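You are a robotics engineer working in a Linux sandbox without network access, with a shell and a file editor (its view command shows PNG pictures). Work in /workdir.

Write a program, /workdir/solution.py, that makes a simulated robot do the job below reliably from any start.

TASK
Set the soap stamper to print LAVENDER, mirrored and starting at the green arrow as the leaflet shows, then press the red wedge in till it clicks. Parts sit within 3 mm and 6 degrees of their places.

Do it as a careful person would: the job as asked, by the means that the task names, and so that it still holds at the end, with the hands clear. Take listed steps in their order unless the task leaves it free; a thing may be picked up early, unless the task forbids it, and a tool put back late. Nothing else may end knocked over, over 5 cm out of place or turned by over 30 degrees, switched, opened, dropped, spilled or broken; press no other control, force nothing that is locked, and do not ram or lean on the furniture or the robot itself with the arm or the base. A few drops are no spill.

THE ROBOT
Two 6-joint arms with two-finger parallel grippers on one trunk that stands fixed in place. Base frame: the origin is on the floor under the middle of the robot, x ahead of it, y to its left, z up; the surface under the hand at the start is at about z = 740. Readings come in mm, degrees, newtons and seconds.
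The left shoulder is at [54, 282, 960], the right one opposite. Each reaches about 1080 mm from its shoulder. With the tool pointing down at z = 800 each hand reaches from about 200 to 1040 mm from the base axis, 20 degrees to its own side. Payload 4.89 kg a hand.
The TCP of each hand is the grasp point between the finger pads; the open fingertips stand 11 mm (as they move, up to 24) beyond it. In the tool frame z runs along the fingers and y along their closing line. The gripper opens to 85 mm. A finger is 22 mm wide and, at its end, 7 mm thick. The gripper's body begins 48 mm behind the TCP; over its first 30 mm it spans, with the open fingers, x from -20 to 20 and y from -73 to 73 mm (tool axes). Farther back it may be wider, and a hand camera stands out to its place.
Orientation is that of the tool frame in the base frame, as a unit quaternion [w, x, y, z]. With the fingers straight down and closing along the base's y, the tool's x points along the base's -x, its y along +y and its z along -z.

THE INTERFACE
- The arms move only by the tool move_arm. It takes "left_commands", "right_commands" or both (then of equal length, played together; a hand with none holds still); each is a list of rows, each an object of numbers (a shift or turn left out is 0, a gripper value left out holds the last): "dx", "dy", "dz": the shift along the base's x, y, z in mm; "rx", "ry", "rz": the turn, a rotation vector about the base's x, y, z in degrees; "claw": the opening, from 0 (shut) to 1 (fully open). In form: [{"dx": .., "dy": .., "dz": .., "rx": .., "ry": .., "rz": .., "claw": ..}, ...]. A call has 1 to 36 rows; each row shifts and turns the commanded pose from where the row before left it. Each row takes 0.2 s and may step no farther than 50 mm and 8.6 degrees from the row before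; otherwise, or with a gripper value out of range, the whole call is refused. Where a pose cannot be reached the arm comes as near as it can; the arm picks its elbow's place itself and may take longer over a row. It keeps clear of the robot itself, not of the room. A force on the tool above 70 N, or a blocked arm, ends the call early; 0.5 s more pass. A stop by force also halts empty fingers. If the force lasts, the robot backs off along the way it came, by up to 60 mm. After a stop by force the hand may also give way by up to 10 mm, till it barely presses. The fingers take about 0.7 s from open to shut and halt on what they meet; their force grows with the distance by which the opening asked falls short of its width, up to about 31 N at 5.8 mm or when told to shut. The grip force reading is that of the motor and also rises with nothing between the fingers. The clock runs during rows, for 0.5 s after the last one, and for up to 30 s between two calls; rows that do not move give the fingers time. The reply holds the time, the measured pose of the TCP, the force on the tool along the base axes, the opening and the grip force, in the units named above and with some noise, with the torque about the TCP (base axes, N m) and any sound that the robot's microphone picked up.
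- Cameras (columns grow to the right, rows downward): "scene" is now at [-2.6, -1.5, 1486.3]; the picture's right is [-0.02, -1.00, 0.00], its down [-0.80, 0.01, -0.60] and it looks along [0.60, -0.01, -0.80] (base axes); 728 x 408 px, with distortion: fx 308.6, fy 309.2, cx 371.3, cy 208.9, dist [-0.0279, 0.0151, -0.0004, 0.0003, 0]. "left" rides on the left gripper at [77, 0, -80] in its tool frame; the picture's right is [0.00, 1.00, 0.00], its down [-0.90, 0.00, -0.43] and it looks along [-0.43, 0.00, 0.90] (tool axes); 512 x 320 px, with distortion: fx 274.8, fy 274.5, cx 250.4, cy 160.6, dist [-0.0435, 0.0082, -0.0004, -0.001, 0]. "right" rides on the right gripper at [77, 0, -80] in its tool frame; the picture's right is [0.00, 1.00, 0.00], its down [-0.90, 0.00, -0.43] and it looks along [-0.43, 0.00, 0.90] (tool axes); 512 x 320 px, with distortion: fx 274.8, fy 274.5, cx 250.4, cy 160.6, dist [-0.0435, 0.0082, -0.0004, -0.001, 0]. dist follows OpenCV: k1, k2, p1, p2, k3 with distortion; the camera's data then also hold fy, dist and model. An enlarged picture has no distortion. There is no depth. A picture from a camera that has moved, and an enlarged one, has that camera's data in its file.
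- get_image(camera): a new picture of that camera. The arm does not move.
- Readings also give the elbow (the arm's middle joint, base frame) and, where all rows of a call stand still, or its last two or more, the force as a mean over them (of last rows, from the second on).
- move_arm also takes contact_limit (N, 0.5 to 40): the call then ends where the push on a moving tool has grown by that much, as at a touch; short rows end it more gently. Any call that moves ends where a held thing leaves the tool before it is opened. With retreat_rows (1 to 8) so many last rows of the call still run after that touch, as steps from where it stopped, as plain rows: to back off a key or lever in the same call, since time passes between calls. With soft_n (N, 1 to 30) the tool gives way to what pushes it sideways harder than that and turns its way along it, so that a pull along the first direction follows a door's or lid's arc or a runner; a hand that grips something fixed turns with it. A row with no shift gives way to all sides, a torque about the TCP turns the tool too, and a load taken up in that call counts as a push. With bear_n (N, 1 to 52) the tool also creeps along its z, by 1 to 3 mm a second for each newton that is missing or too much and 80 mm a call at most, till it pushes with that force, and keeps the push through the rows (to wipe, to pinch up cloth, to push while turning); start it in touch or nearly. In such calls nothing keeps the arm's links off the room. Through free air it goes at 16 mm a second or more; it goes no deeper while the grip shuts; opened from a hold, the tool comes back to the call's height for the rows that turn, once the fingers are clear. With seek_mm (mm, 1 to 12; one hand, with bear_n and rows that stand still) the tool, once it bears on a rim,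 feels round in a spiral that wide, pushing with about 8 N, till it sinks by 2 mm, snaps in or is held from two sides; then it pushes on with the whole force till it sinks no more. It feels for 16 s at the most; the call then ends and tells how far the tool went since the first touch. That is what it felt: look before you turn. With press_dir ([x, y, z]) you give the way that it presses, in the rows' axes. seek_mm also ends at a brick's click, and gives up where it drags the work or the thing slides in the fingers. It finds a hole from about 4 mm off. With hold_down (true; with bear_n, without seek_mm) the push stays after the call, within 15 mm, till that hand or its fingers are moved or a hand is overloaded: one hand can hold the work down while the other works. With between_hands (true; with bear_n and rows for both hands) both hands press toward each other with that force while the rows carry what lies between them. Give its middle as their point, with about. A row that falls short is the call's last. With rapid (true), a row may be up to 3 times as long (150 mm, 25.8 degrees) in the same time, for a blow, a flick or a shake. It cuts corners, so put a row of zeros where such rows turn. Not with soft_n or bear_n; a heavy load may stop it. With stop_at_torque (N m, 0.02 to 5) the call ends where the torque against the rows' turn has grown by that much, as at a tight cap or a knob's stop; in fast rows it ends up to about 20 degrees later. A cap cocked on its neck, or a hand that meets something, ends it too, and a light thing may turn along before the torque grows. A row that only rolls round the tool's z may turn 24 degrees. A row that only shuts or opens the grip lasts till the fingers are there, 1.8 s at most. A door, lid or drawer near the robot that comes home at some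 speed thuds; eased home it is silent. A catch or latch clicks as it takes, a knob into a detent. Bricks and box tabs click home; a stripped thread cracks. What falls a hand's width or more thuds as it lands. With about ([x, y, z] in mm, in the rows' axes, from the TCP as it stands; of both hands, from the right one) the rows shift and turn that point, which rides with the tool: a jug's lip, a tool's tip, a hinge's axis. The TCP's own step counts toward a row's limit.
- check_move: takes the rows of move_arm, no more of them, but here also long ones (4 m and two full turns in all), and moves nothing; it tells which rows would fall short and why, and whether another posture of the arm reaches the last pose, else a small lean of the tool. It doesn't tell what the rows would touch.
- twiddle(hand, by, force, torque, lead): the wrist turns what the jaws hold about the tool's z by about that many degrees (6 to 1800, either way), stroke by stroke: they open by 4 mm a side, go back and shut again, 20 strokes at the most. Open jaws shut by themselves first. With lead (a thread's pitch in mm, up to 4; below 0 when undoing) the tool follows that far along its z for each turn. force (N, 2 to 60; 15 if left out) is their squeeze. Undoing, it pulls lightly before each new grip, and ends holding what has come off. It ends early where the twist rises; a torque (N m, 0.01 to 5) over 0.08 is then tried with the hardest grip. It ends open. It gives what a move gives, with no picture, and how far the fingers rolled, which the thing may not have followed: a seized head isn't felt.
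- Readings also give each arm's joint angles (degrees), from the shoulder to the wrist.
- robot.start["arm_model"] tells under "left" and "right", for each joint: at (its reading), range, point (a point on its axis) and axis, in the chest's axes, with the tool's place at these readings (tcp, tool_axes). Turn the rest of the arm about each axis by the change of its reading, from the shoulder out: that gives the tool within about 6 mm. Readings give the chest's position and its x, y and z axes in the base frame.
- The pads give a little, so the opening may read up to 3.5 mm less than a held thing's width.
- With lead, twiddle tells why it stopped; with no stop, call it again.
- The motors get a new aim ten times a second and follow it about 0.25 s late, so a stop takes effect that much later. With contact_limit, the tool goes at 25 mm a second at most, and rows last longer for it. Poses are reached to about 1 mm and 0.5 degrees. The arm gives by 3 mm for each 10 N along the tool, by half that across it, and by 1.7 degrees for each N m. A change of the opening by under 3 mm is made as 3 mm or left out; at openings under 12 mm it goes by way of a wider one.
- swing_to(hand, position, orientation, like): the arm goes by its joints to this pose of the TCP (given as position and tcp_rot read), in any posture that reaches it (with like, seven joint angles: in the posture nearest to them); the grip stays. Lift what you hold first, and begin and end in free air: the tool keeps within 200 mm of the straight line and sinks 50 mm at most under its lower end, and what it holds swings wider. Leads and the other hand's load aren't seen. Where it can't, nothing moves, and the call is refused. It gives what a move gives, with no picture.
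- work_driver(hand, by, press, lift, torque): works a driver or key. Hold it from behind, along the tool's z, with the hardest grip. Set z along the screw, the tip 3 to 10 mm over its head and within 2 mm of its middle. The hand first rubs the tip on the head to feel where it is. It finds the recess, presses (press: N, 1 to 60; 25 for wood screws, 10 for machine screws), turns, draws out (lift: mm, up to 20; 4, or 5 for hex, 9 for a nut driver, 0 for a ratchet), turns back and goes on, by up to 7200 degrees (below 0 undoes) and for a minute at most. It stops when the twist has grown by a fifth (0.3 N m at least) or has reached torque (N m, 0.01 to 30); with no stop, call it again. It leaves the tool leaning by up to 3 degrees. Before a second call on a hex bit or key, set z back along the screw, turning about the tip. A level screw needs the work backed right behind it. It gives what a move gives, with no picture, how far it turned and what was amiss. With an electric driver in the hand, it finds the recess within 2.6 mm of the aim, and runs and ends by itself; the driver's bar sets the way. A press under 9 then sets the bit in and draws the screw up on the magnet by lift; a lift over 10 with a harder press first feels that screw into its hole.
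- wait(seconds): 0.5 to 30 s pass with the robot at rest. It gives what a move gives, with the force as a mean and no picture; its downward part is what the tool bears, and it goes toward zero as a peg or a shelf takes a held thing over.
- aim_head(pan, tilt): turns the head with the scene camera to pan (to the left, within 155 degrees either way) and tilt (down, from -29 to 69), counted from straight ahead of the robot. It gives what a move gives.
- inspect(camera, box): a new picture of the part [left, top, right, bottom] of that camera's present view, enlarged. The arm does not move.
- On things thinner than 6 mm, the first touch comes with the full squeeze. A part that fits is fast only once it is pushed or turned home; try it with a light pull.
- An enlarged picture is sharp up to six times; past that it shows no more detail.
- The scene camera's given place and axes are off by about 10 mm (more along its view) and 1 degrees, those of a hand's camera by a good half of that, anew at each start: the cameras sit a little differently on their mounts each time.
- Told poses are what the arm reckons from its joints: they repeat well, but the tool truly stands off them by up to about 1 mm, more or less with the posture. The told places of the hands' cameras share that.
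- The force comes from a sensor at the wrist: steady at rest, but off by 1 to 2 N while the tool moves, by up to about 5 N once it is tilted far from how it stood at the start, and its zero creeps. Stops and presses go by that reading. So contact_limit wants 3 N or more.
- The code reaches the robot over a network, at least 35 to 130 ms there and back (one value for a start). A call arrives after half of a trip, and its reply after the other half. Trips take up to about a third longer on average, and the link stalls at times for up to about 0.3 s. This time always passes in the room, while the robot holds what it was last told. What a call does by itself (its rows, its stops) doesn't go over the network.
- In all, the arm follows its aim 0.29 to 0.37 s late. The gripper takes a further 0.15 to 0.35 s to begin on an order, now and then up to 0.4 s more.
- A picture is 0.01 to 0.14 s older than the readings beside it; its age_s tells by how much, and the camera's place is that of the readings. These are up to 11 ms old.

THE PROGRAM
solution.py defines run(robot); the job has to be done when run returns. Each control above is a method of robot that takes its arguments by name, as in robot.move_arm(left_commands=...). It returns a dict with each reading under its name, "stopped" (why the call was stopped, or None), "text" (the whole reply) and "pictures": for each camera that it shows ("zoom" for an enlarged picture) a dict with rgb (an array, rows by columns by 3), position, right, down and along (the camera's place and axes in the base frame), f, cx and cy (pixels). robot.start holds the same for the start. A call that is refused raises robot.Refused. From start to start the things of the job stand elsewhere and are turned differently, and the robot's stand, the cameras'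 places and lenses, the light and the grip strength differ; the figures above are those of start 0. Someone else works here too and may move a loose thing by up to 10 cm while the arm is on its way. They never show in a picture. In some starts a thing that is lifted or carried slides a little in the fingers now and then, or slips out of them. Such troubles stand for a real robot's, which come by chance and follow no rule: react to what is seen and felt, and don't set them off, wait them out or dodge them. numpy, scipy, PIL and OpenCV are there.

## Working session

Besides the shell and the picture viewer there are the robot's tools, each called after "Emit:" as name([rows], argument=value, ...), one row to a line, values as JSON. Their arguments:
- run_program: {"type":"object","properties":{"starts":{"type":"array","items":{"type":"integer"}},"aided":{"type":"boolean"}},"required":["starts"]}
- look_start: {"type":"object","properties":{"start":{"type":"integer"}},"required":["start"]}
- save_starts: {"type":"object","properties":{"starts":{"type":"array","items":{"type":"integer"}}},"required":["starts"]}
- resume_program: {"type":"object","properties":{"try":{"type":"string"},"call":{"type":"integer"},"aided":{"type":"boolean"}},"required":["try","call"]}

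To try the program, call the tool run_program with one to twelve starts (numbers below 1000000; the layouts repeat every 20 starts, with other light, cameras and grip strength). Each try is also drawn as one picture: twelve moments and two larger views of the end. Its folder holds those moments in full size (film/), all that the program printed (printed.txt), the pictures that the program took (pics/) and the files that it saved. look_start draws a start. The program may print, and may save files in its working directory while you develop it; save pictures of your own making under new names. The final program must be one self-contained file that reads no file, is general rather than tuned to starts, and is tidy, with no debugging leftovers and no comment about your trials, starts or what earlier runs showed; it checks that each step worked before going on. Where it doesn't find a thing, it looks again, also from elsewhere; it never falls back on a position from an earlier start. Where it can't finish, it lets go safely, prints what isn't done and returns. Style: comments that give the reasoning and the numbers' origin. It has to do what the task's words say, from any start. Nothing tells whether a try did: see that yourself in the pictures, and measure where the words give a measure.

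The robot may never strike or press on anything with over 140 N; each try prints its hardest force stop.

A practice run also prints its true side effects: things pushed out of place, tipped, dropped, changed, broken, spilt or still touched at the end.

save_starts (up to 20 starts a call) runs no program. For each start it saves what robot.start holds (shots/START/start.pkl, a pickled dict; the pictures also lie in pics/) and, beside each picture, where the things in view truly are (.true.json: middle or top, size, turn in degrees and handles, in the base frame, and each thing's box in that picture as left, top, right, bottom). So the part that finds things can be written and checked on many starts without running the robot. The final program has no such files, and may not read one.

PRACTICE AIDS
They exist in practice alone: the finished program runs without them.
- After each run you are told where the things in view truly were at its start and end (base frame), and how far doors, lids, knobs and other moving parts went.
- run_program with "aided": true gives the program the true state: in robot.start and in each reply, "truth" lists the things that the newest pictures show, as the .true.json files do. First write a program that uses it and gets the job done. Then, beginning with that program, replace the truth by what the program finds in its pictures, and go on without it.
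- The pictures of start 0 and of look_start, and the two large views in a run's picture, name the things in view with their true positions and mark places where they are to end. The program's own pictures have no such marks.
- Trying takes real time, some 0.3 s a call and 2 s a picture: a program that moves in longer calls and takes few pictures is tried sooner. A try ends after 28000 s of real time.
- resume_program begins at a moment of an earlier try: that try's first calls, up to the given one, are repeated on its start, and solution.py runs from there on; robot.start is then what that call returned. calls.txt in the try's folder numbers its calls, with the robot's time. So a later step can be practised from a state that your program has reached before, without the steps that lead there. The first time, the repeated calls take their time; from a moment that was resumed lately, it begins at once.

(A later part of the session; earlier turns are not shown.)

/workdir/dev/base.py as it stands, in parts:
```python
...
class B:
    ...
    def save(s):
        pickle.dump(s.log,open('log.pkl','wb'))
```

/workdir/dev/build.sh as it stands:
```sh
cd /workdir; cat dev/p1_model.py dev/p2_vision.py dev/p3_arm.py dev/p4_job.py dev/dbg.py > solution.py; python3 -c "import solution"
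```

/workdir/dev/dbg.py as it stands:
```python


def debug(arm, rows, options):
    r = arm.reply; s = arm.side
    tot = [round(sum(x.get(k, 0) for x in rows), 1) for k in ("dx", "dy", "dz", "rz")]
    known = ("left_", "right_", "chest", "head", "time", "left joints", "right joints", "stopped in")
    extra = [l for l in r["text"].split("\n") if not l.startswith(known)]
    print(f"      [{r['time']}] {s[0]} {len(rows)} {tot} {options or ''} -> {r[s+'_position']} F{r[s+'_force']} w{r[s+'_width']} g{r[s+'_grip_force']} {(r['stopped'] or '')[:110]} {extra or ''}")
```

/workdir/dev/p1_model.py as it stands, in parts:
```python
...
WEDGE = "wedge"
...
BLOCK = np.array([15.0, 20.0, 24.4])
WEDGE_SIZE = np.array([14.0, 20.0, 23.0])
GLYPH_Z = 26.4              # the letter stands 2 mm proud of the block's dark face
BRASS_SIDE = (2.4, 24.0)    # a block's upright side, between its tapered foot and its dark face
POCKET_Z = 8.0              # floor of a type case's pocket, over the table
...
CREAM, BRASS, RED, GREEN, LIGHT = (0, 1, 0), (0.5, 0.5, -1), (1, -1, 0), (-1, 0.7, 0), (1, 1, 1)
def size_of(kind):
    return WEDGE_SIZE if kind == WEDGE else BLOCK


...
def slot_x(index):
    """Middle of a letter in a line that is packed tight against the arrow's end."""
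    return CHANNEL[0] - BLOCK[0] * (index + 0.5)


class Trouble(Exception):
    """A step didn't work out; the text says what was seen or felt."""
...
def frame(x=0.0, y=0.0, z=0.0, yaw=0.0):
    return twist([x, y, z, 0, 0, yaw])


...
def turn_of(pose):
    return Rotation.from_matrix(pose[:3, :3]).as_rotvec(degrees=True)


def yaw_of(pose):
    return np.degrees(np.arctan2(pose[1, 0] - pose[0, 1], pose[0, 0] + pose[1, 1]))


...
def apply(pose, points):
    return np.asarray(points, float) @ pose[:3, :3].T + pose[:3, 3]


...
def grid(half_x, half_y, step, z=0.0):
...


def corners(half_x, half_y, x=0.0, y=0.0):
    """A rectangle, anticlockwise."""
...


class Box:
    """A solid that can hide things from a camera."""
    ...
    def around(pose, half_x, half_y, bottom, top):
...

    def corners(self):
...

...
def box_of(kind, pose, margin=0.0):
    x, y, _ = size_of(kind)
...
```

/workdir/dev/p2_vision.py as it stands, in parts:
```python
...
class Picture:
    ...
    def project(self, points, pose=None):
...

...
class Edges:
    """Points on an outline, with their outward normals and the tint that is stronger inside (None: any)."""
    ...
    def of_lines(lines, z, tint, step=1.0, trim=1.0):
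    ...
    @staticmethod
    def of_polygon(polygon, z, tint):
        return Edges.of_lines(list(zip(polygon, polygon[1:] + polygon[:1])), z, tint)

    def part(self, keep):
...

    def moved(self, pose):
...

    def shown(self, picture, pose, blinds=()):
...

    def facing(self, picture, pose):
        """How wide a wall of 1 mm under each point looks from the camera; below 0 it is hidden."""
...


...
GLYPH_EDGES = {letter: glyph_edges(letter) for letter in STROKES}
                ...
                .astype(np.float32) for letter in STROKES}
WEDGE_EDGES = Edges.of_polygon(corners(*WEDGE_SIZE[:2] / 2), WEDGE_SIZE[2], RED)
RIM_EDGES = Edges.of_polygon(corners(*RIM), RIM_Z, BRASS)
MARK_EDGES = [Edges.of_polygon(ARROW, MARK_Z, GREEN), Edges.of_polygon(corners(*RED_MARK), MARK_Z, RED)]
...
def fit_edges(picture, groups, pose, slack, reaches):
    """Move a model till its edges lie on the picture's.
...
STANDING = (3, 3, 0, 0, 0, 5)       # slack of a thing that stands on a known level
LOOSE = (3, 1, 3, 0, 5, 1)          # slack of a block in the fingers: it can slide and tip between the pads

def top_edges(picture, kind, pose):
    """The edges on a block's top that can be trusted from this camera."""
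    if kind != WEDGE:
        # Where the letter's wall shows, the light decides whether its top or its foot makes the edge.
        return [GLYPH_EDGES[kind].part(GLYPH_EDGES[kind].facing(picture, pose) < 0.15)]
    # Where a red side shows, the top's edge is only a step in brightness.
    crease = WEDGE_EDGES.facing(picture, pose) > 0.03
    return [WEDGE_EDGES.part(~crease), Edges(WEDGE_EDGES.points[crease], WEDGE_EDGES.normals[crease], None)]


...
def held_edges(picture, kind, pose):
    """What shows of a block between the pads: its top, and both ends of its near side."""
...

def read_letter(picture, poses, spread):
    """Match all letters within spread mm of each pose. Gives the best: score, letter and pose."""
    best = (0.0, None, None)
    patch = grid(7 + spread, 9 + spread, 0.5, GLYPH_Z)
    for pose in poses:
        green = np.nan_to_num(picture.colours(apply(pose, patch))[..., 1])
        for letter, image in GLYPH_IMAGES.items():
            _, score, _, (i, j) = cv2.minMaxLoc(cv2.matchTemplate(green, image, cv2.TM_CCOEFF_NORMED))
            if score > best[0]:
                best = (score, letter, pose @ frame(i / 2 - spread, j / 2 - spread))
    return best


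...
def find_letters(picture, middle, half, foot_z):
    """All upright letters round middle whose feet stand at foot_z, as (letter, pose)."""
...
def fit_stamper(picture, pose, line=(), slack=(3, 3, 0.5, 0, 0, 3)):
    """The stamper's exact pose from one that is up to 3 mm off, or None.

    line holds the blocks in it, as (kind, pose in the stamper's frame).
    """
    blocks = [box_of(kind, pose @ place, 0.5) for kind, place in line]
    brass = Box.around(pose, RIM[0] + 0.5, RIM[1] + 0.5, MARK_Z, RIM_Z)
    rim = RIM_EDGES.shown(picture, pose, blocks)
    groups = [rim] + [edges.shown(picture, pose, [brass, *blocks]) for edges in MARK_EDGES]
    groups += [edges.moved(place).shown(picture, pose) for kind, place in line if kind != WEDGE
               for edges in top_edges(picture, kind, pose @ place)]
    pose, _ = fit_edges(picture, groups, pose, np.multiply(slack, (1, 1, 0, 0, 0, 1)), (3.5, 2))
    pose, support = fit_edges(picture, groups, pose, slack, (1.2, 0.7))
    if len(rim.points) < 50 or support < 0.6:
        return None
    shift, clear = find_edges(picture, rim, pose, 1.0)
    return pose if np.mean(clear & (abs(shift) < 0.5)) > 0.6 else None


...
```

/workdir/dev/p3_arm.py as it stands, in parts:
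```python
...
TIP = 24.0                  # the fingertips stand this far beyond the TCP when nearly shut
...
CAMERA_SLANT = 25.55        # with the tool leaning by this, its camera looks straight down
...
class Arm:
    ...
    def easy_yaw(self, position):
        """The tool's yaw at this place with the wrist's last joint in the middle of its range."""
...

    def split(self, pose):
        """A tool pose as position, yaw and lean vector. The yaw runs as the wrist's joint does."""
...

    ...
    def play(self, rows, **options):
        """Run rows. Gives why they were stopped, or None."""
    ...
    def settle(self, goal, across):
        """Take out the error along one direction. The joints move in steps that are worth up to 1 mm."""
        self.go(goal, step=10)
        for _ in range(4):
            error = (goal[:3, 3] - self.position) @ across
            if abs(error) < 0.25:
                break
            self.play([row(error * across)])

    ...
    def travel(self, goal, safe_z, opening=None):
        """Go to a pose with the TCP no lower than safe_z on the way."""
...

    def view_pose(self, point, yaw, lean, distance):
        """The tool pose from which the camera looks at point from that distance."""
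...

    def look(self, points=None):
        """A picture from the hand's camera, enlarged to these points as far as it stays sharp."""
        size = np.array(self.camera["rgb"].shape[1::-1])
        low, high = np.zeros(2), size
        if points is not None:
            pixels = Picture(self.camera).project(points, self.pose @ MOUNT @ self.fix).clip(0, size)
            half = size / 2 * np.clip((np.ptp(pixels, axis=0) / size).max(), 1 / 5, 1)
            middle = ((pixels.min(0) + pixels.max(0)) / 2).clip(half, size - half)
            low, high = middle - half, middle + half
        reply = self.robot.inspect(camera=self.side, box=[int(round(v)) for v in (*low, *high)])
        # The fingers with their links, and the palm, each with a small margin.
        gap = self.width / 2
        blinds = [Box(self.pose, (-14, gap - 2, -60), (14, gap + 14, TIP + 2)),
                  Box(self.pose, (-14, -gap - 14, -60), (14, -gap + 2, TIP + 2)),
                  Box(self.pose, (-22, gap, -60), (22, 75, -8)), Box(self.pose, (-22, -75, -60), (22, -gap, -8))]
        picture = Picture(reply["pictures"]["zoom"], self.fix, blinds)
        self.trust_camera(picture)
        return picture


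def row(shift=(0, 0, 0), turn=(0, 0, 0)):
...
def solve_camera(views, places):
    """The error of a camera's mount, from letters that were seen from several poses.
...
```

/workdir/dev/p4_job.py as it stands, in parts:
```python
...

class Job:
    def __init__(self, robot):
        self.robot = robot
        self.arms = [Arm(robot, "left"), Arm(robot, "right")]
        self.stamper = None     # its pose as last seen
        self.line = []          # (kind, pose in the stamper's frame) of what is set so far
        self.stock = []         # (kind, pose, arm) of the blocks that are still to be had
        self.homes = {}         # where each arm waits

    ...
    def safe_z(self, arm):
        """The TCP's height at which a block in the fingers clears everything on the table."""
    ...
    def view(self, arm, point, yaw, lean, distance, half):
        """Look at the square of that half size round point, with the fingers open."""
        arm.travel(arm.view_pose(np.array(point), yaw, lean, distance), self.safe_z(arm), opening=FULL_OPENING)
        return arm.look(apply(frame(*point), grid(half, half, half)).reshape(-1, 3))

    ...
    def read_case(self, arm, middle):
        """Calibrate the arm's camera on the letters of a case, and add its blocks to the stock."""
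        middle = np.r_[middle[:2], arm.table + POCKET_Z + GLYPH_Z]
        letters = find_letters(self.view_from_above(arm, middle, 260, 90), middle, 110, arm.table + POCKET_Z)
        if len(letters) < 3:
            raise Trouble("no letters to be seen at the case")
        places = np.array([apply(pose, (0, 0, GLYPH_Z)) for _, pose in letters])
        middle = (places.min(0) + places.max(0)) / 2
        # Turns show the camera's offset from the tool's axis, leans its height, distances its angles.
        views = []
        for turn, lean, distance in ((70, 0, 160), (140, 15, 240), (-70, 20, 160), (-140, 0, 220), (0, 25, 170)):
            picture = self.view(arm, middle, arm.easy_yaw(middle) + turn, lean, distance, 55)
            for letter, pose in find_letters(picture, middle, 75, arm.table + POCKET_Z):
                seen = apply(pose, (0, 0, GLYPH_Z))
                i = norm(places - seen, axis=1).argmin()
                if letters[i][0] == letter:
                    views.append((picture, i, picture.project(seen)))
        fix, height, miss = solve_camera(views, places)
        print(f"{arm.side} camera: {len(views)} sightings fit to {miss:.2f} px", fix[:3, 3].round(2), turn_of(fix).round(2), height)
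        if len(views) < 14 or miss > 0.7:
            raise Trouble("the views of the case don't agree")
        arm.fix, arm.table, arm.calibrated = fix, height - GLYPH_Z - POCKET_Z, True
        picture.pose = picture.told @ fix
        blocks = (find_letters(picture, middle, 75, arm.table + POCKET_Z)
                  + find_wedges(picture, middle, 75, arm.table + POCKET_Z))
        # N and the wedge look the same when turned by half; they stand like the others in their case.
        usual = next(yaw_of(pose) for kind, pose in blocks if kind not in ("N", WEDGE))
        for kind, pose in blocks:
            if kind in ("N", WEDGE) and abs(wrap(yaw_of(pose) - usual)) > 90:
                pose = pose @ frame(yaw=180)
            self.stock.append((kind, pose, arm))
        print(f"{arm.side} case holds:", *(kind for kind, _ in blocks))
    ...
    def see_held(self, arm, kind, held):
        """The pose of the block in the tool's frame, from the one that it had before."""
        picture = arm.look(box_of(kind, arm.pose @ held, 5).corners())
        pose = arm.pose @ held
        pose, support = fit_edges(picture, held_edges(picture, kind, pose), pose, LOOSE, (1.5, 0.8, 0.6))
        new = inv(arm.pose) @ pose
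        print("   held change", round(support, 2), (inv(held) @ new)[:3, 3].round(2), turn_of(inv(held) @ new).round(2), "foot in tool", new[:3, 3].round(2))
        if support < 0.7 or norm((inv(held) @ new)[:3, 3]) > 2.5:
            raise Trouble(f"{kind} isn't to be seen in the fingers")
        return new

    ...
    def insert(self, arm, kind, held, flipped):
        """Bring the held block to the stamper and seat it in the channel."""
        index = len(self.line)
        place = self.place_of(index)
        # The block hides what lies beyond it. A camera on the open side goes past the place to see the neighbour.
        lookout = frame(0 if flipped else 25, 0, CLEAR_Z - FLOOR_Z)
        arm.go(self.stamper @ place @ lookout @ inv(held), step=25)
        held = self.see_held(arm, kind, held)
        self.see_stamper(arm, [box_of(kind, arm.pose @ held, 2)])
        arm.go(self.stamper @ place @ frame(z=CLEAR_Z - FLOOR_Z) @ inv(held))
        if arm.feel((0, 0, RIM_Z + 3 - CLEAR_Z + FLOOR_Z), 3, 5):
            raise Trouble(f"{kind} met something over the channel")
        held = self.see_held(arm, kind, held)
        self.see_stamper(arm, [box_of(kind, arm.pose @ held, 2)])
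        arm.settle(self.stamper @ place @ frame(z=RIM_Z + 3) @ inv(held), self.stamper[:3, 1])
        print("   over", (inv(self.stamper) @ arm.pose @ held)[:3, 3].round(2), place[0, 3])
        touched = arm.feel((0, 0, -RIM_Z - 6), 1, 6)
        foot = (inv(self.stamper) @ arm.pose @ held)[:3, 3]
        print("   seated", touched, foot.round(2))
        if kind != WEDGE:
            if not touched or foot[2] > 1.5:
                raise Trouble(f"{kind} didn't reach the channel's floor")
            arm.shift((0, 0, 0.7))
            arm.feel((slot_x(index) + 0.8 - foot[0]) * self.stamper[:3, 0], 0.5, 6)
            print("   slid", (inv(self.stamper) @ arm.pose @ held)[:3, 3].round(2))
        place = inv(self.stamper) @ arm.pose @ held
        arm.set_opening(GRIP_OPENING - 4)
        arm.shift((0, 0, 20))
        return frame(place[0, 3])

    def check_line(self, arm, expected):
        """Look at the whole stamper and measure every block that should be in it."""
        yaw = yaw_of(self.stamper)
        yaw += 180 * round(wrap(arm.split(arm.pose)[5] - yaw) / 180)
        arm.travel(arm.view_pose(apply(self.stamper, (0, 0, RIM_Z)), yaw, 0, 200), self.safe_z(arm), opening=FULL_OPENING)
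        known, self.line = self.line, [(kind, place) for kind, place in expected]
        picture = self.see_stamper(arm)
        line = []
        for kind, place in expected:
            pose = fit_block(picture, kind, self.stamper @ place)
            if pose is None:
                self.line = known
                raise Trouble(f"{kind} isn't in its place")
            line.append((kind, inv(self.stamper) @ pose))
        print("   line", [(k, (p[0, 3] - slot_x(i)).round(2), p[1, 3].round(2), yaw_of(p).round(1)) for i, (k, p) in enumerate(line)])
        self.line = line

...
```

Emit:
run_program(starts=[0])

```text
start 0: the program ran to its end; ended at 170 s after 94 calls; force stops 0; side effects: type a1 is still touched; picture: runs/009_start0/film.png
truly, at the start (base frame, mm): stamper block middle [525.0, -19.0, 763.0], turned 88.0 degrees; letter l block middle [539.0, 150.0, 761.0], turned -80.0 degrees; letter a block middle [576.0, 238.0, 761.0], turned -80.0 degrees; letter v block middle [546.0, -159.0, 761.0], turned -92.0 degrees; letter e block middle [525.0, 229.0, 761.0], turned -80.0 degrees; letter n block middle [598.0, -161.0, 761.0], turned -92.0 degrees; letter d block middle [583.0, 199.0, 761.0], turned -80.0 degrees; letter e block middle [590.0, 159.0, 761.0], turned -80.0 degrees; letter r block middle [595.0, -241.0, 761.0], turned -92.0 degrees; red wedge middle [543.0, -239.0, 759.0], turned -92.0 degrees; letter f block middle [532.0, 189.0, 761.0], turned -80.0 degrees; letter p block middle [597.0, -201.0, 761.0], turned -92.0 degrees; left type case middle [558.0, 194.0, 746.0], turned -80.0 degrees; letter y block middle [545.0, -199.0, 761.0], turned -92.0 degrees; right type case middle [571.0, -200.0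, 746.0], turned -92.0 degrees; stamp leaflet middle [809.0, -19.0, 873.0], turned -103.0 degrees
truly, at the end (base frame, mm): stamper block middle [525.0, -19.0, 763.0], turned 88.0 degrees; letter l block middle [527.0, 41.0, 789.0], turned 88.0 degrees; letter a block middle [527.0, 24.0, 802.0], turned 88.0 degrees; letter v block middle [546.0, -159.0, 761.0], turned -92.0 degrees; letter e block middle [525.0, 229.0, 761.0], turned -80.0 degrees; letter n block middle [598.0, -161.0, 761.0], turned -92.0 degrees; letter d block middle [583.0, 199.0, 761.0], turned -80.0 degrees; letter e block middle [590.0, 159.0, 761.0], turned -80.0 degrees; letter r block middle [595.0, -241.0, 761.0], turned -92.0 degrees; red wedge middle [543.0, -239.0, 759.0], turned -92.0 degrees; letter f block middle [532.0, 189.0, 761.0], turned -80.0 degrees; left type case middle [558.0, 194.0, 746.0], turned -80.0 degrees; letter y block middle [545.0, -199.0, 761.0], turned -92.0 degrees; right type case middle [571.0, -200.0, 746.0], turned -92.0 degrees; letter p block middle [597.0, -201.0, 761.0], turned -92.0 degrees; stamp leaflet middle [809.0, -19.0, 873.0], turned -103.0 degrees
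  seated True [58.01 -0.35  0.43]
      [133.0] l 1 [0.0, 0.0, 0.7, 0.0]  -> [526.5, 32.9, 814.9] F[0.0, 0.1, -0.7] w19.9 g30.6  
      [134.9] l 6 [0.1, 3.0, 0.0, 0.0] {'contact_limit': 6} -> [526.5, 35.2, 814.5] F[-0.3, -3.0, -0.6] w19.9 g30.4  
   slid [60.31 -0.23  0.81]
      [136.3] l 1 [0, 0, 0, 0]  -> [526.5, 35.4, 814.5] F[-0.5, -0.5, 0.5] w30.0 g0.1  
      [137.4] l 2 [0.0, 0.0, 20.0, 0.0]  -> [526.1, 35.7, 834.3] F[-0.2, 0.6, -0.5] w30.0 g0.1  
      [138.5] l 2 [0.0, 0.0, 12.3, -0.0]  -> [526.1, 35.7, 847.3] F[0.1, -0.5, -0.3] w30.0 g0.1  
      [140.7] l 4 [-3.8, -43.2, 41.3, 0.1]  -> [523.5, -7.0, 888.1] F[0.0, 0.4, -0.4] w84.7 g0.0  
   stamper moved [-0.57 -0.57 -0.16] 0.17
   line [('L', np.float64(0.04), np.float64(-0.26), np.float64(-0.3))]
A flipped True
      [147.2] l 28 [51.8, 250.5, -41.2, 192.2]  -> [575.3, 242.7, 847.1] F[-0.1, -0.5, -0.1] w33.6 g0.0  
      [148.7] l 4 [0.0, 0.8, -42.2, 0.0]  -> [575.0, 243.3, 804.1] F[-0.1, 0.4, 0.4] w33.6 g0.0  
      [150.0] l 2 [-0.1, 0.1, 0.5, 0.1]  -> [575.2, 243.4, 805.1] F[0.2, 0.2, 0.4] w33.6 g0.0  
      [150.9] l 1 [-0.3, -0.1, 0.0, 0.0]  -> [574.4, 243.4, 805.0] F[0.3, -0.3, 0.6] w33.6 g0.1  
      [151.8] l 1 [0.5, 0.1, 0.0, 0.0]  -> [575.2, 243.2, 805.2] F[0.3, -0.1, 0.4] w33.6 g0.1  
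      [152.8] l 1 [-0.3, -0.0, 0.0, 0.0]  -> [575.2, 243.2, 805.2] F[0.5, 0.3, 0.3] w33.6 g0.0  
      [153.7] l 1 [-0.3, -0.0, 0.0, 0.0]  -> [574.5, 243.3, 805.2] F[0.1, 0.2, 0.8] w33.6 g0.0  
      [155.8] l 7 [0.0, 0.0, -19.0, 0.0] {'contact_limit': 6} -> [574.4, 243.2, 785.7] F[-0.1, 0.3, 0.1] w33.6 g0.0  
   at grip [-0.36  0.61  0.27]
      [157.3] l 1 [0, 0, 0, 0]  -> [574.4, 243.2, 785.8] F[-0.1, 0.0, 0.3] w19.9 g31.2  
      [158.6] l 3 [0.0, 0.0, 9.0, 0.0]  -> [574.3, 243.3, 794.7] F[0.4, 0.3, -1.3] w19.9 g31.2  
      [160.1] l 4 [0.0, 0.0, 51.7, 0.0]  -> [574.2, 243.2, 846.9] F[-0.1, 0.5, -0.9] w19.9 g30.9  
      [166.5] l 28 [-47.7, -227.4, -1.9, -191.9]  -> [527.6, 16.7, 844.1] F[0.5, 0.5, -0.8] w19.9 g30.8  
   held change 0.98 [-0.79 -0.57 -0.78] [ 0.    0.23 -0.16] foot in tool [ 6.25 -0.15 37.58]
   stamper moved [0.26 0.59 0.2 ] -0.03
      [167.8] l 2 [-1.9, 0.2, 1.8, 0.0]  -> [525.4, 16.9, 845.8] F[0.7, 0.0, -0.7] w19.9 g30.9  
      [170.0] l 7 [0.0, 0.0, -19.4, 0.0] {'contact_limit': 5} -> [525.8, 16.8, 826.6] F[-0.3, 0.2, -0.4] w19.9 g31.0  
   held change 0.72 [-2.49 -0.1  -1.57] [-0.    2.71 -0.26] foot in tool [ 3.75 -0.08 39.15]
Not done: A isn't to be seen in the fingers
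```

```bash
cd /workdir && grep -v '^      \[' runs/009_start0/printed.txt | cut -c1-200; sed -n '/L flipped/,/seated/p' runs/009_start0/printed.txt | cut -c1-200; cat > dev/sheet.py <<'EOF'
import sys,glob
from PIL import Image, ImageDraw
run=int(sys.argv[1]); d=glob.glob(f'/workdir/runs/{run:03d}_*')[0]
ps=sorted(p for p in glob.glob(d+'/pics/*.png') if not p.split('/')[-1].startswith('000'))
a=sys.argv[2:]
if a[0]=='last': ps=ps[-int(a[1]):]
elif a[0]=='idx': ps=ps[int(a[1]):int(a[2])]
else: ps=[p for p in ps if int(p.split('/')[-1].split('_')[0]) in map(int,a)]
cols=3 if len(ps)>4 else 2
W,H=512,320
im=Image.new('RGB',(W*cols,H*((len(ps)+cols-1)//cols)))
for i,p in enumerate(ps):
    x=Image.open(p).convert('RGB').resize((W,H)); ImageDraw.Draw(x).text((4,4),p.split('/')[-1],fill=(255,0,255)); im.paste(x,(i%cols*W,i//cols*H))
im.save('/tmp/s.png')
EOF
python3 dev/sheet.py 9 last 9
```

```text
right camera: 25 sightings fit to 0.29 px [ 4.84  4.98 -3.79] [-0.77  0.    1.5 ] 774.3970790393367
right case holds: R P N Y V wedge
left camera: 30 sightings fit to 0.24 px [-0.07  0.57  3.37] [-0.22  0.53  0.4 ] 775.7478283888896
left case holds: A E E F D L
stamper at [524.4 -18.1 776.9] turned by 87.5
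L flipped True
   at grip [0.4  0.38 0.09]
   held change 0.99 [-0.54 -0.25 -0.45] [-0.    0.36 -0.01] foot in tool [ 5.77 -0.09 37.43]
   stamper moved [0.11 0.54 0.06] -0.13
   held change 0.99 [ 0.05  0.04 -0.13] [-0.   -0.28  0.32] foot in tool [ 5.82 -0.13 37.56]
   stamper moved [ 0.03  0.11 -0.7 ] -0.09
   over [58.17 -0.49 12.52] 58.0
   seated True [58.01 -0.35  0.43]
   slid [60.31 -0.23  0.81]
   stamper moved [-0.57 -0.57 -0.16] 0.17
   line [('L', np.float64(0.04), np.float64(-0.26), np.float64(-0.3))]
A flipped True
   at grip [-0.36  0.61  0.27]
   held change 0.98 [-0.79 -0.57 -0.78] [ 0.    0.23 -0.16] foot in tool [ 6.25 -0.15 37.58]
   stamper moved [0.26 0.59 0.2 ] -0.03
   held change 0.72 [-2.49 -0.1  -1.57] [-0.    2.71 -0.26] foot in tool [ 3.75 -0.08 39.15]
Not done: A isn't to be seen in the fingers
L flipped True
      [100.3] l 20 [-18.9, 194.7, -48.1, 130.6]  -> [538.8, 156.3, 846.6] F[0.6, -0.4, -0.4] w34.1 g0.1  
      [101.8] l 4 [-1.2, 0.1, -42.3, -0.1]  -> [537.4, 156.1, 804.1] F[0.7, -0.1, 0.5] w34.1 g0.0  
      [103.1] l 2 [0.4, -0.6, 0.3, -0.2]  -> [537.5, 154.9, 804.2] F[0.3, 0.3, 0.2] w34.1 g0.0  
      [104.0] l 1 [0.4, 0.1, 0.0, 0.0]  -> [538.3, 155.0, 804.1] F[0.0, 0.2, -0.5] w34.1 g0.1  
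      [104.9] l 1 [-0.4, -0.1, 0.0, 0.0]  -> [537.5, 155.2, 804.0] F[0.1, 0.1, -0.9] w34.1 g0.1  
      [105.9] l 1 [0.4, 0.1, 0.0, 0.0]  -> [538.4, 154.7, 804.1] F[0.7, 0.2, -0.5] w34.1 g0.0  
      [106.8] l 1 [-0.4, -0.1, 0.0, 0.0]  -> [537.3, 155.1, 804.4] F[0.1, 0.3, -0.7] w34.1 g0.0  
      [108.9] l 7 [0.0, 0.0, -18.4, 0.0] {'contact_limit': 6} -> [537.6, 155.1, 786.0] F[0.2, 0.2, -0.6] w34.1 g0.1  
   at grip [0.4  0.38 0.09]
      [110.3] l 1 [0, 0, 0, 0]  -> [537.6, 155.1, 786.1] F[0.3, 0.3, -0.1] w19.9 g30.2  
      [111.7] l 3 [0.0, 0.0, 9.0, 0.0]  -> [537.6, 155.5, 795.1] F[0.3, 0.3, -0.9] w19.9 g30.8  
      [113.2] l 4 [0.0, 0.0, 51.4, 0.0]  -> [537.4, 155.7, 845.7] F[0.1, 0.3, -0.8] w19.9 g30.9  
      [119.5] l 28 [-10.1, -123.4, 0.4, -192.0]  -> [527.6, 32.8, 846.0] F[-0.1, 0.2, -0.6] w19.9 g30.7  
   held change 0.99 [-0.54 -0.25 -0.45] [-0.    0.36 -0.01] foot in tool [ 5.77 -0.09 37.43]
   stamper moved [0.11 0.54 0.06] -0.13
      [120.9] l 2 [-1.4, -0.1, 0.3, 0.1]  -> [525.7, 33.0, 846.8] F[0.3, 0.2, -1.1] w19.9 g30.3  
      [123.0] l 7 [0.0, 0.0, -19.4, 0.0] {'contact_limit': 5} -> [525.7, 33.0, 827.3] F[-0.3, 0.1, 0.0] w19.9 g30.8  
   held change 0.99 [ 0.05  0.04 -0.13] [-0.   -0.28  0.32] foot in tool [ 5.82 -0.13 37.56]
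   stamper moved [ 0.03  0.11 -0.7 ] -0.09
      [124.3] l 2 [0.4, -0.1, -0.6, -0.3]  -> [525.8, 33.0, 826.1] F[0.0, 0.0, 0.0] w19.9 g30.7  
      [125.3] l 1 [0.3, -0.0, 0.0, 0.0]  -> [526.9, 32.9, 826.4] F[0.5, -0.1, -0.5] w19.9 g31.0  
      [126.2] l 1 [-0.8, 0.0, 0.0, 0.0]  -> [525.6, 32.9, 826.4] F[0.4, 0.0, -0.1] w19.9 g31.1  
      [127.2] l 1 [0.5, -0.0, 0.0, 0.0]  -> [525.6, 32.9, 826.3] F[0.6, 0.2, -0.3] w19.9 g30.8  
      [128.1] l 1 [0.5, -0.0, 0.0, 0.0]  -> [526.7, 33.0, 826.2] F[-0.3, -0.5, -0.2] w19.9 g30.6  
   over [58.17 -0.49 12.52] 58.0
      [132.1] l 16 [0.0, 0.0, -16.0, 0.0] {'contact_limit': 6} -> [526.5, 32.8, 814.1] F[0.2, 0.0, 0.2] w19.9 g31.2 stopped in row 16 (left hand): the force on the tool changed by as much as was asked
   seated True [58.01 -0.35  0.43]
```

View /tmp/s.png

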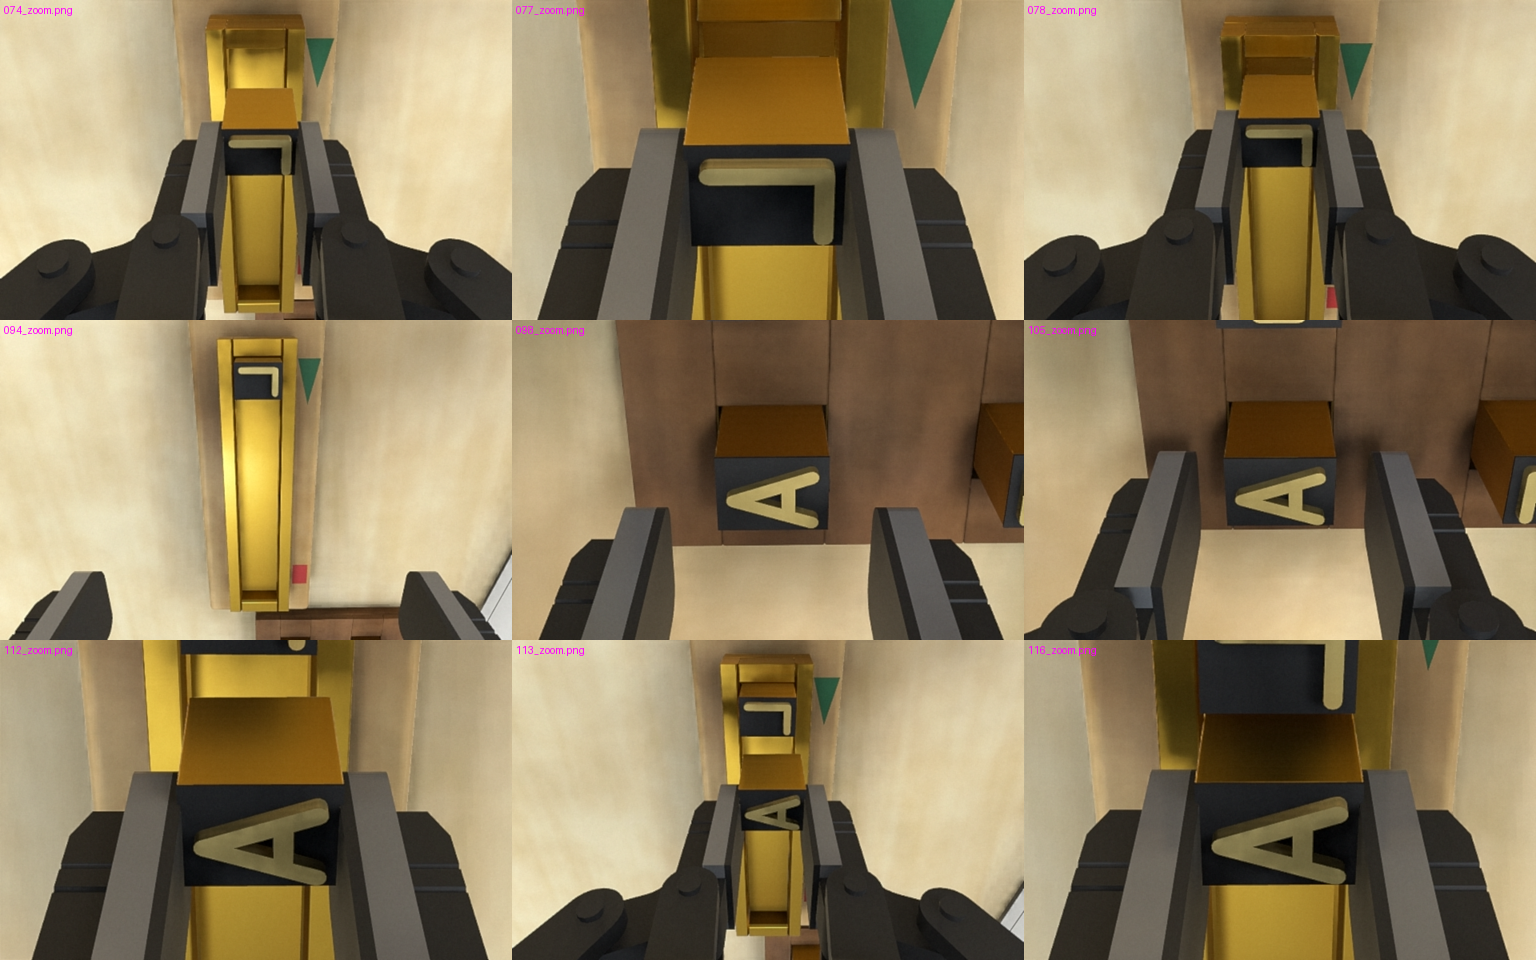

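```bash
cd /workdir && python3 - <<'EOF'
s=open('dev/p4_job.py').read()
old=s[s.index('        # Turns show the camera'):s.index('        blocks = (find_letters')]
new='''        # Turns show the camera's offset from the tool's axis, leans its height, shifts its angles.
        pictures = []
        for turn, lean, distance, aside in ((70, 0, 170, (35, 0)), (140, 15, 240, (0, 40)), (-70, 20, 170, (-35, 0)),
                                            (-140, 0, 220, (0, -40)), (0, 25, 170, (0, 0))):
            arm.travel(arm.view_pose(middle + (*aside, 0), arm.easy_yaw(middle) + turn, lean, distance), self.safe_z(arm))
            pictures.append(arm.look(square(middle, 55)))
        # The letters are found more exactly once the camera is roughly right, hence two rounds.
        for _ in range(2):
            views = []
            for picture in pictures:
                picture.pose = picture.told @ arm.fix
                for letter, pose in find_letters(picture, middle, 75, arm.table + POCKET_Z):
                    seen = apply(pose, (0, 0, GLYPH_Z))
                    i = norm(places - seen, axis=1).argmin()
                    if letters[i][0] == letter:
                        views.append((picture, i, picture.project(seen)))
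            fix, height, miss = solve_camera(views, places)
            print(f"{arm.side} camera: {len(views)} sightings fit to {miss:.2f} px", fix[:3, 3].round(2), turn_of(fix).round(2), height)
            if len(views) < 14 or miss > 0.9:
                raise Trouble("the views of the case don't agree")
            arm.fix, arm.table, arm.calibrated = fix, height - GLYPH_Z - POCKET_Z, True
        picture.pose = picture.told @ fix
'''
s=s.replace(old,new)
s=s.replace("arm.look(apply(frame(*point), grid(half, half, half)).reshape(-1, 3))","arm.look(square(point, half))")
s=s.replace('''class Job:''','''def square(middle, half):
    return Box.around(frame(*middle), half, half, 0, 0).corners()


class Job:''')
s=s.replace('''        pose, support = fit_edges(picture, held_edges(picture, kind, pose), pose, LOOSE, (1.5, 0.8, 0.6))
''','''        others = [box_of(other, self.stamper @ place, 1.5) for other, place in self.line]
        picture.blinds = others
        groups = [edges.shown(picture, pose) for edges in held_edges(picture, kind, pose)]
        pose, support = fit_edges(picture, groups, pose, LOOSE, (1.5, 0.8, 0.6))
''')
s=s.replace("[(k, (p[0, 3] - slot_x(i)).round(2), p[1, 3].round(2), yaw_of(p).round(1)) for i, (k, p) in enumerate(line)]","*[f'{k} {p[0, 3] - slot_x(i):.2f} {p[1, 3]:.2f} {yaw_of(p):.1f} |' for i, (k, p) in enumerate(line)]")
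open('dev/p4_job.py','w').write(s)
s=open('dev/p3_arm.py').read()
s=s.replace('''        for _ in range(4):
            error = (goal[:3, 3] - self.position) @ across
            if abs(error) < 0.25:
                break
            self.play([row(error * across)])''','''        for _ in range(2):
            error = (goal[:3, 3] - self.position) @ across
            if abs(error) > 0.6:
                self.play([row(error * across)])''')
open('dev/p3_arm.py','w').write(s)
EOF
sh dev/build.sh
```

```text
(no output)
```

Emit:
run_program(starts=[0])

```text
start 0: the program ran to its end; ended at 230 s after 115 calls; force stops 0; side effects: none; picture: runs/010_start0/film.png
truly, at the start (base frame, mm): stamper block middle [525.0, -19.0, 763.0], turned 88.0 degrees; letter l block middle [539.0, 150.0, 761.0], turned -80.0 degrees; letter a block middle [576.0, 238.0, 761.0], turned -80.0 degrees; letter v block middle [546.0, -159.0, 761.0], turned -92.0 degrees; letter e block middle [525.0, 229.0, 761.0], turned -80.0 degrees; letter n block middle [598.0, -161.0, 761.0], turned -92.0 degrees; letter d block middle [583.0, 199.0, 761.0], turned -80.0 degrees; letter e block middle [590.0, 159.0, 761.0], turned -80.0 degrees; letter r block middle [595.0, -241.0, 761.0], turned -92.0 degrees; red wedge middle [543.0, -239.0, 759.0], turned -92.0 degrees; letter f block middle [532.0, 189.0, 761.0], turned -80.0 degrees; letter p block middle [597.0, -201.0, 761.0], turned -92.0 degrees; left type case middle [558.0, 194.0, 746.0], turned -80.0 degrees; letter y block middle [545.0, -199.0, 761.0], turned -92.0 degrees; right type case middle [571.0, -200.0, 746.0], turned -92.0 degrees; stamp leaflet middle [809.0, -19.0, 873.0], turned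 -103.0 degrees
truly, at the end (base frame, mm): stamper block middle [525.0, -19.0, 763.0], turned 88.0 degrees; letter l block middle [527.0, 41.0, 789.0], turned 88.0 degrees; letter a block middle [527.0, 26.0, 789.0], turned 88.0 degrees; letter v block middle [526.0, 11.0, 789.0], turned 88.0 degrees; letter e block middle [525.0, 229.0, 761.0], turned -80.0 degrees; letter n block middle [598.0, -161.0, 761.0], turned -92.0 degrees; letter d block middle [583.0, 199.0, 761.0], turned -80.0 degrees; letter e block middle [590.0, 159.0, 761.0], turned -80.0 degrees; letter r block middle [595.0, -241.0, 761.0], turned -92.0 degrees; red wedge middle [543.0, -239.0, 759.0], turned -92.0 degrees; letter y block middle [545.0, -199.0, 761.0], turned -92.0 degrees; letter p block middle [597.0, -201.0, 761.0], turned -92.0 degrees; right type case middle [571.0, -200.0, 746.0], turned -92.0 degrees; letter f block middle [532.0, 189.0, 761.0], turned -80.0 degrees; left type case middle [558.0, 194.0, 746.0], turned -80.0 degrees; stamp leaflet middle [809.0, -19.0, 873.0], turned -103.0 degrees
-114.5, -91.9]  -> [547.4, -152.7, 845.9] F[-0.4, -0.2, 0.0] w34.1 g0.1  
      [197.5] r 4 [0.1, 0.2, -41.8, 0.1]  -> [546.9, -151.8, 804.1] F[0.3, 0.7, 0.5] w34.1 g0.1  
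      [198.7] r 2 [-0.2, -0.4, 0.0, -0.1]  -> [546.9, -151.8, 804.1] F[0.4, 0.3, 0.7] w34.1 g0.0  
      [200.8] r 7 [0.0, 0.0, -18.4, 0.0] {'contact_limit': 6} -> [547.4, -152.1, 786.1] F[0.1, 0.0, 0.5] w34.1 g0.0  
   at grip [ 0.27  0.61 -0.35]
      [202.7] r 1 [0, 0, 0, 0]  -> [547.3, -152.0, 786.0] F[-0.1, -0.2, 0.3] w19.9 g30.9  
      [204.0] r 3 [0.0, 0.0, 9.0, 0.0]  -> [546.9, -152.0, 794.7] F[-0.3, -0.3, -1.4] w19.9 g30.3  
      [205.5] r 4 [0.0, 0.0, 51.4, -0.0]  -> [546.8, -151.9, 846.7] F[-0.1, -0.2, -1.5] w19.9 g30.9  
      [211.7] r 27 [-19.9, 178.3, 0.0, 180.1]  -> [526.8, 25.2, 846.7] F[0.4, -1.1, -0.4] w19.9 g30.2  
   held change 0.99 [-0.46 -0.06  0.23] [0.   0.25 0.01] foot in tool [-6.3  -0.48 37.05]
   stamper moved [-0.15 -0.44 -0.78] 0.21
      [213.0] r 2 [-0.5, -23.4, -0.9, 0.0]  -> [526.0, 1.9, 845.4] F[0.1, 0.4, -0.3] w19.9 g31.4  
      [215.2] r 7 [0.0, 0.0, -19.4, 0.0] {'contact_limit': 5} -> [526.7, 2.3, 826.2] F[-0.1, 0.0, -0.4] w19.9 g30.6  
   held change 0.98 [ 0.24  0.03 -0.1 ] [ 0.   -0.36 -0.02] foot in tool [-6.54 -0.46 37.15]
   stamper moved [-0.67  0.07  0.3 ] -0.05
      [216.5] r 2 [-0.4, -1.1, 0.4, -0.0]  -> [525.7, 1.1, 826.3] F[0.0, -0.1, 0.1] w19.9 g30.8  
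      [217.4] r 1 [0.6, -0.0, 0.0, 0.0]  -> [526.8, 1.2, 826.0] F[-0.2, -0.2, 0.0] w19.9 g31.0  
   over [27.76 -0.32 12.43] 27.481219197409345
      [221.3] r 16 [0.0, 0.0, -16.0, 0.0] {'contact_limit': 6} -> [526.6, 0.6, 814.2] F[-0.4, -0.2, 1.3] w19.9 g30.7 stopped in row 16 (right hand): the force on the tool changed by as much as was asked; the commanded pose now  
   seated True [27.1  -0.19  0.63]
      [222.3] r 1 [0.0, 0.0, 0.7, 0.0]  -> [526.8, 0.8, 814.9] F[-0.4, -0.2, -0.1] w19.9 g30.8  
      [224.6] r 8 [0.1, 3.9, 0.0, 0.0] {'contact_limit': 6} -> [526.6, 3.9, 814.4] F[0.0, -2.9, -0.9] w19.9 g30.9  
   slid [30.34 -0.04  0.82]
      [225.9] r 1 [0, 0, 0, 0]  -> [526.7, 4.9, 814.4] F[-0.1, -0.8, 0.0] w30.0 g0.0  
      [227.1] r 2 [0.0, 0.0, 20.0, 0.0]  -> [526.9, 4.9, 835.0] F[-0.1, 0.0, -0.3] w30.0 g0.1  
      [228.2] r 2 [0.0, 0.0, 11.0, 0.0]  -> [526.6, 4.8, 845.3] F[-0.2, 0.1, -0.7] w30.0 g0.1  
      [230.4] r 4 [4.0, -39.2, 35.0, -0.2]  -> [530.7, -34.4, 880.7] F[0.0, 0.4, -0.3] w85.2 g0.0  
   stamper moved [ 0.36  0.33 -0.03] 0.0
Not done: L isn't in its place
```

```bash
cd /workdir && grep -v '^      \[' runs/010_start0/printed.txt | cut -c1-200; python3 dev/sheet.py 10 last 6
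```

```text
right camera: 25 sightings fit to 0.22 px [ 2.94  5.21 -3.39] [-0.67  0.58  0.51] 774.640119897546
right camera: 25 sightings fit to 0.23 px [ 2.76  5.16 -3.27] [-0.68  0.63  0.47] 774.922814534241
right case holds: R P N Y V wedge
left camera: 29 sightings fit to 0.16 px [0.01 1.02 2.68] [-0.05  0.52 -0.08] 775.5181650109539
left camera: 29 sightings fit to 0.10 px [-0.16  1.04  2.48] [-0.06  0.56 -0.09] 775.4303368244617
left case holds: A E E F D L
stamper at [524.2 -18.2 777.2] turned by 88.0
L flipped True
   at grip [-0.42 -0.2  -0.5 ]
   held change 0.99 [0.35 0.16 0.46] [-0.    0.04 -0.15] foot in tool [7.360e+00 3.000e-02 3.702e+01]
   stamper moved [ 0.21  0.04 -0.42] -0.08
   held change 0.99 [-0.06  0.01  0.15] [ 0.    0.31 -0.19] foot in tool [7.310e+00 2.000e-02 3.687e+01]
   stamper moved [-0.26 -0.44 -0.35] 0.35
   over [58.31 -0.55 12.76] 58.0
   seated True [58.4  -0.15  1.36]
   slid [60.3  -0.19  1.86]
   stamper moved [0.22 0.31 0.5 ] -0.27
   line L -0.47 -0.26 0.2 |
A flipped True
   at grip [-0.2  -0.19 -0.21]
   held change 1.0 [0.37 0.17 0.24] [-0.    0.02 -0.15] foot in tool [ 7.28  0.17 36.91]
   stamper moved [-0.24 -0.05 -0.33] 0.04
   held change 0.98 [0.14 0.02 0.09] [ 0.   -0.17  0.04] foot in tool [ 7.42  0.15 36.81]
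   stamper moved [ 0.1  -0.3  -0.06] 0.2
   over [42.36 -0.73 12.6 ] 42.525438427950775
   seated True [42.45 -0.32  0.7 ]
   slid [45.19 -0.19  0.9 ]
   stamper moved [0.16 0.28 0.31] -0.26
   line L -0.13 -0.35 0.7 | A -0.52 -0.30 0.5 |
V flipped False
   at grip [ 0.27  0.61 -0.35]
   held change 0.99 [-0.46 -0.06  0.23] [0.   0.25 0.01] foot in tool [-6.3  -0.48 37.05]
   stamper moved [-0.15 -0.44 -0.78] 0.21
   held change 0.98 [ 0.24  0.03 -0.1 ] [ 0.   -0.36 -0.02] foot in tool [-6.54 -0.46 37.15]
   stamper moved [-0.67  0.07  0.3 ] -0.05
   over [27.76 -0.32 12.43] 27.481219197409345
   seated True [27.1  -0.19  0.63]
   slid [30.34 -0.04  0.82]
   stamper moved [ 0.36  0.33 -0.03] 0.0
Not done: L isn't in its place
```

View /tmp/s.png

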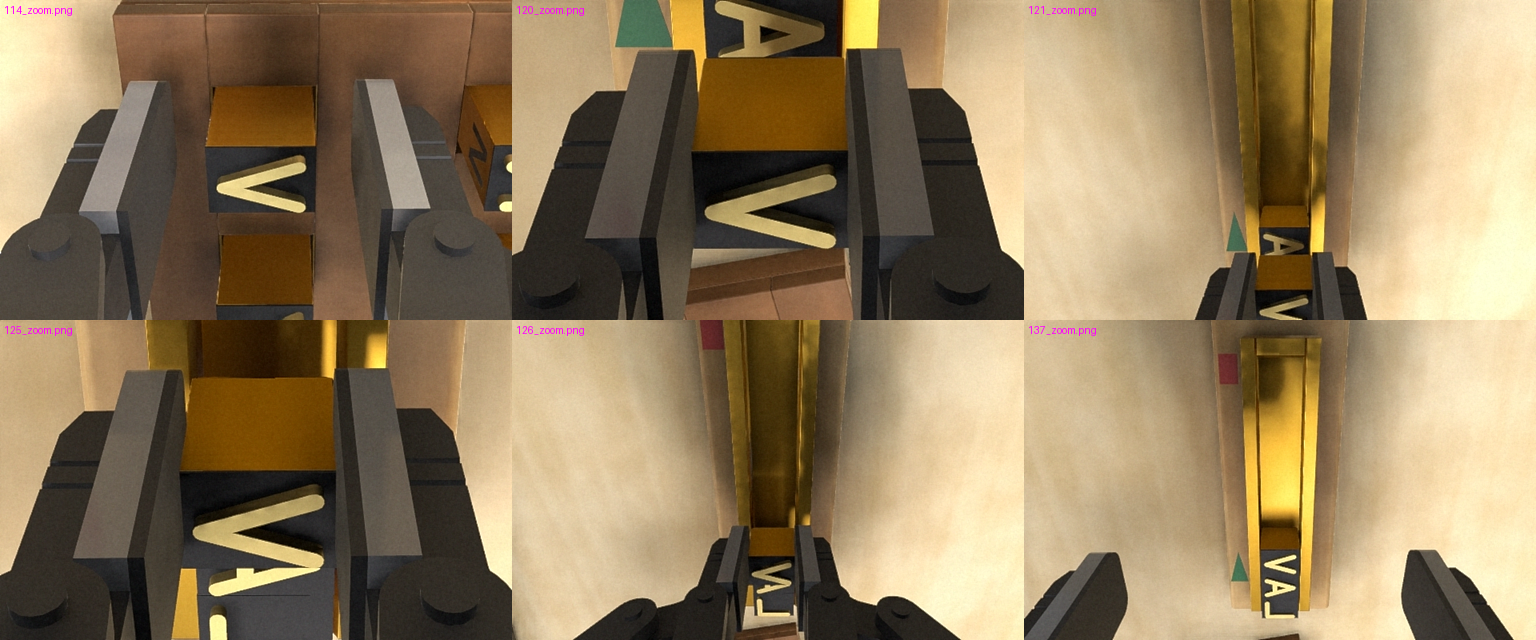

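```bash
cd /workdir && python3 - <<'EOF'
s=open('dev/p2_vision.py').read()
old=s[s.index('def top_edges'):s.index('def read_letter')]
new='''def block_edges(picture, kind, pose, blinds=(), foot=False):
    """The edges of a block that can be trusted from this camera; foot adds the lower ends of its sides."""
    x, y, z = size_of(kind)
    heights = [z] if kind == WEDGE else BRASS_SIDE[not foot:]
    sides = [Edges.of_polygon(corners(x / 2, y / 2), height, None) for height in heights]
    groups = [edges.part(edges.facing(picture, pose) > 0.1) for edges in sides]
    if kind == WEDGE:
        top = Edges.of_polygon(corners(x / 2, y / 2), z, RED)
        groups.append(top.part(top.facing(picture, pose) < 0.03))
    else:
        # Where the letter's wall shows, the light decides whether its top or its foot makes the edge.
        # And an edge is sure to stand out only where the dark face lies behind it.
        glyph = GLYPH_EDGES[kind]
        way = apply(inv(pose), picture.eye) - glyph.points
        behind = glyph.points - way * (GLYPH_Z - z) / way[:, 2:]
        groups.append(glyph.part((glyph.facing(picture, pose) < 0.15)
                                 & (abs(behind[:, :2]) < BLOCK[:2] / 2 - 0.4).all(1)))
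    return [edges.shown(picture, pose, blinds) for edges in groups]


def fit_block(picture, kind, pose, blinds=()):
    """The exact pose of a standing letter or wedge from one that is a few mm off, or None."""
    reaches = (5, 3, 1.5, 0.8, 0.6) if kind == WEDGE else (2, 1.5, 0.8, 0.6)
    pose, support = fit_edges(picture, block_edges(picture, kind, pose, blinds), pose, STANDING, reaches)
    return pose if support > 0.7 else None


'''
s=s.replace(old,new)
s=s.replace('''WEDGE_EDGES = Edges.of_polygon(corners(*WEDGE_SIZE[:2] / 2), WEDGE_SIZE[2], RED)
''','')
s=s.replace('''    groups += [edges.moved(place).shown(picture, pose) for kind, place in line if kind != WEDGE
               for edges in top_edges(picture, kind, pose @ place)]
''','''    groups += [block_edges(picture, kind, pose @ place)[-1].moved(place) for kind, place in line if kind != WEDGE]
''')
s=s.replace('''        return Edges.of_lines(list(zip(polygon, polygon[1:] + polygon[:1])), z, tint)''','''        return Edges.of_lines(list(zip(polygon, polygon[1:] + polygon[:1])), z, tint, step)''')
s=s.replace("def of_polygon(polygon, z, tint):","def of_polygon(polygon, z, tint, step=1.0):")
s=s.replace("height, None) for height in heights]","height, None, 0.5) for height in heights]").replace("z, RED)\n        groups.append(top","z, RED, 0.5)\n        groups.append(top")
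open('dev/p2_vision.py','w').write(s)
s=open('dev/p4_job.py').read()
s=s.replace('''        picture.blinds = others
        groups = [edges.shown(picture, pose) for edges in held_edges(picture, kind, pose)]
        pose, support = fit_edges(picture, groups, pose, LOOSE, (1.5, 0.8, 0.6))
''','''        pose, support = fit_edges(picture, block_edges(picture, kind, pose, others, foot=True), pose, LOOSE, (1.5, 0.8, 0.6))
''')
s=s.replace("yaw, 0, 200), self.safe_z(arm)","yaw, CAMERA_SLANT, 200), self.safe_z(arm)")
s=s.replace('''            pose = fit_block(picture, kind, self.stamper @ place)
''','''            others = [box_of(other, self.stamper @ at) for other, at in expected if at is not place]
            pose = fit_block(picture, kind, self.stamper @ place, others)
''')
s=s.replace("foot[2] > 1.5","foot[2] > 4")
open('dev/p4_job.py','w').write(s)
s=open('dev/p3_arm.py').read()
s=s.replace('''        blinds = [Box(self.pose, (-14, gap - 2, -60), (14, gap + 14, TIP + 2)),
                  Box(self.pose, (-14, -gap - 14, -60), (14, -gap + 2, TIP + 2)),''','''        blinds = [Box(self.pose, (-13, gap - 1, -60), (13, gap + 14, TIP + 2)),
                  Box(self.pose, (-13, -gap - 14, -60), (13, -gap + 1, TIP + 2)),''')
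open('dev/p3_arm.py','w').write(s)
EOF
sh dev/build.sh
```

```text
(no output)
```

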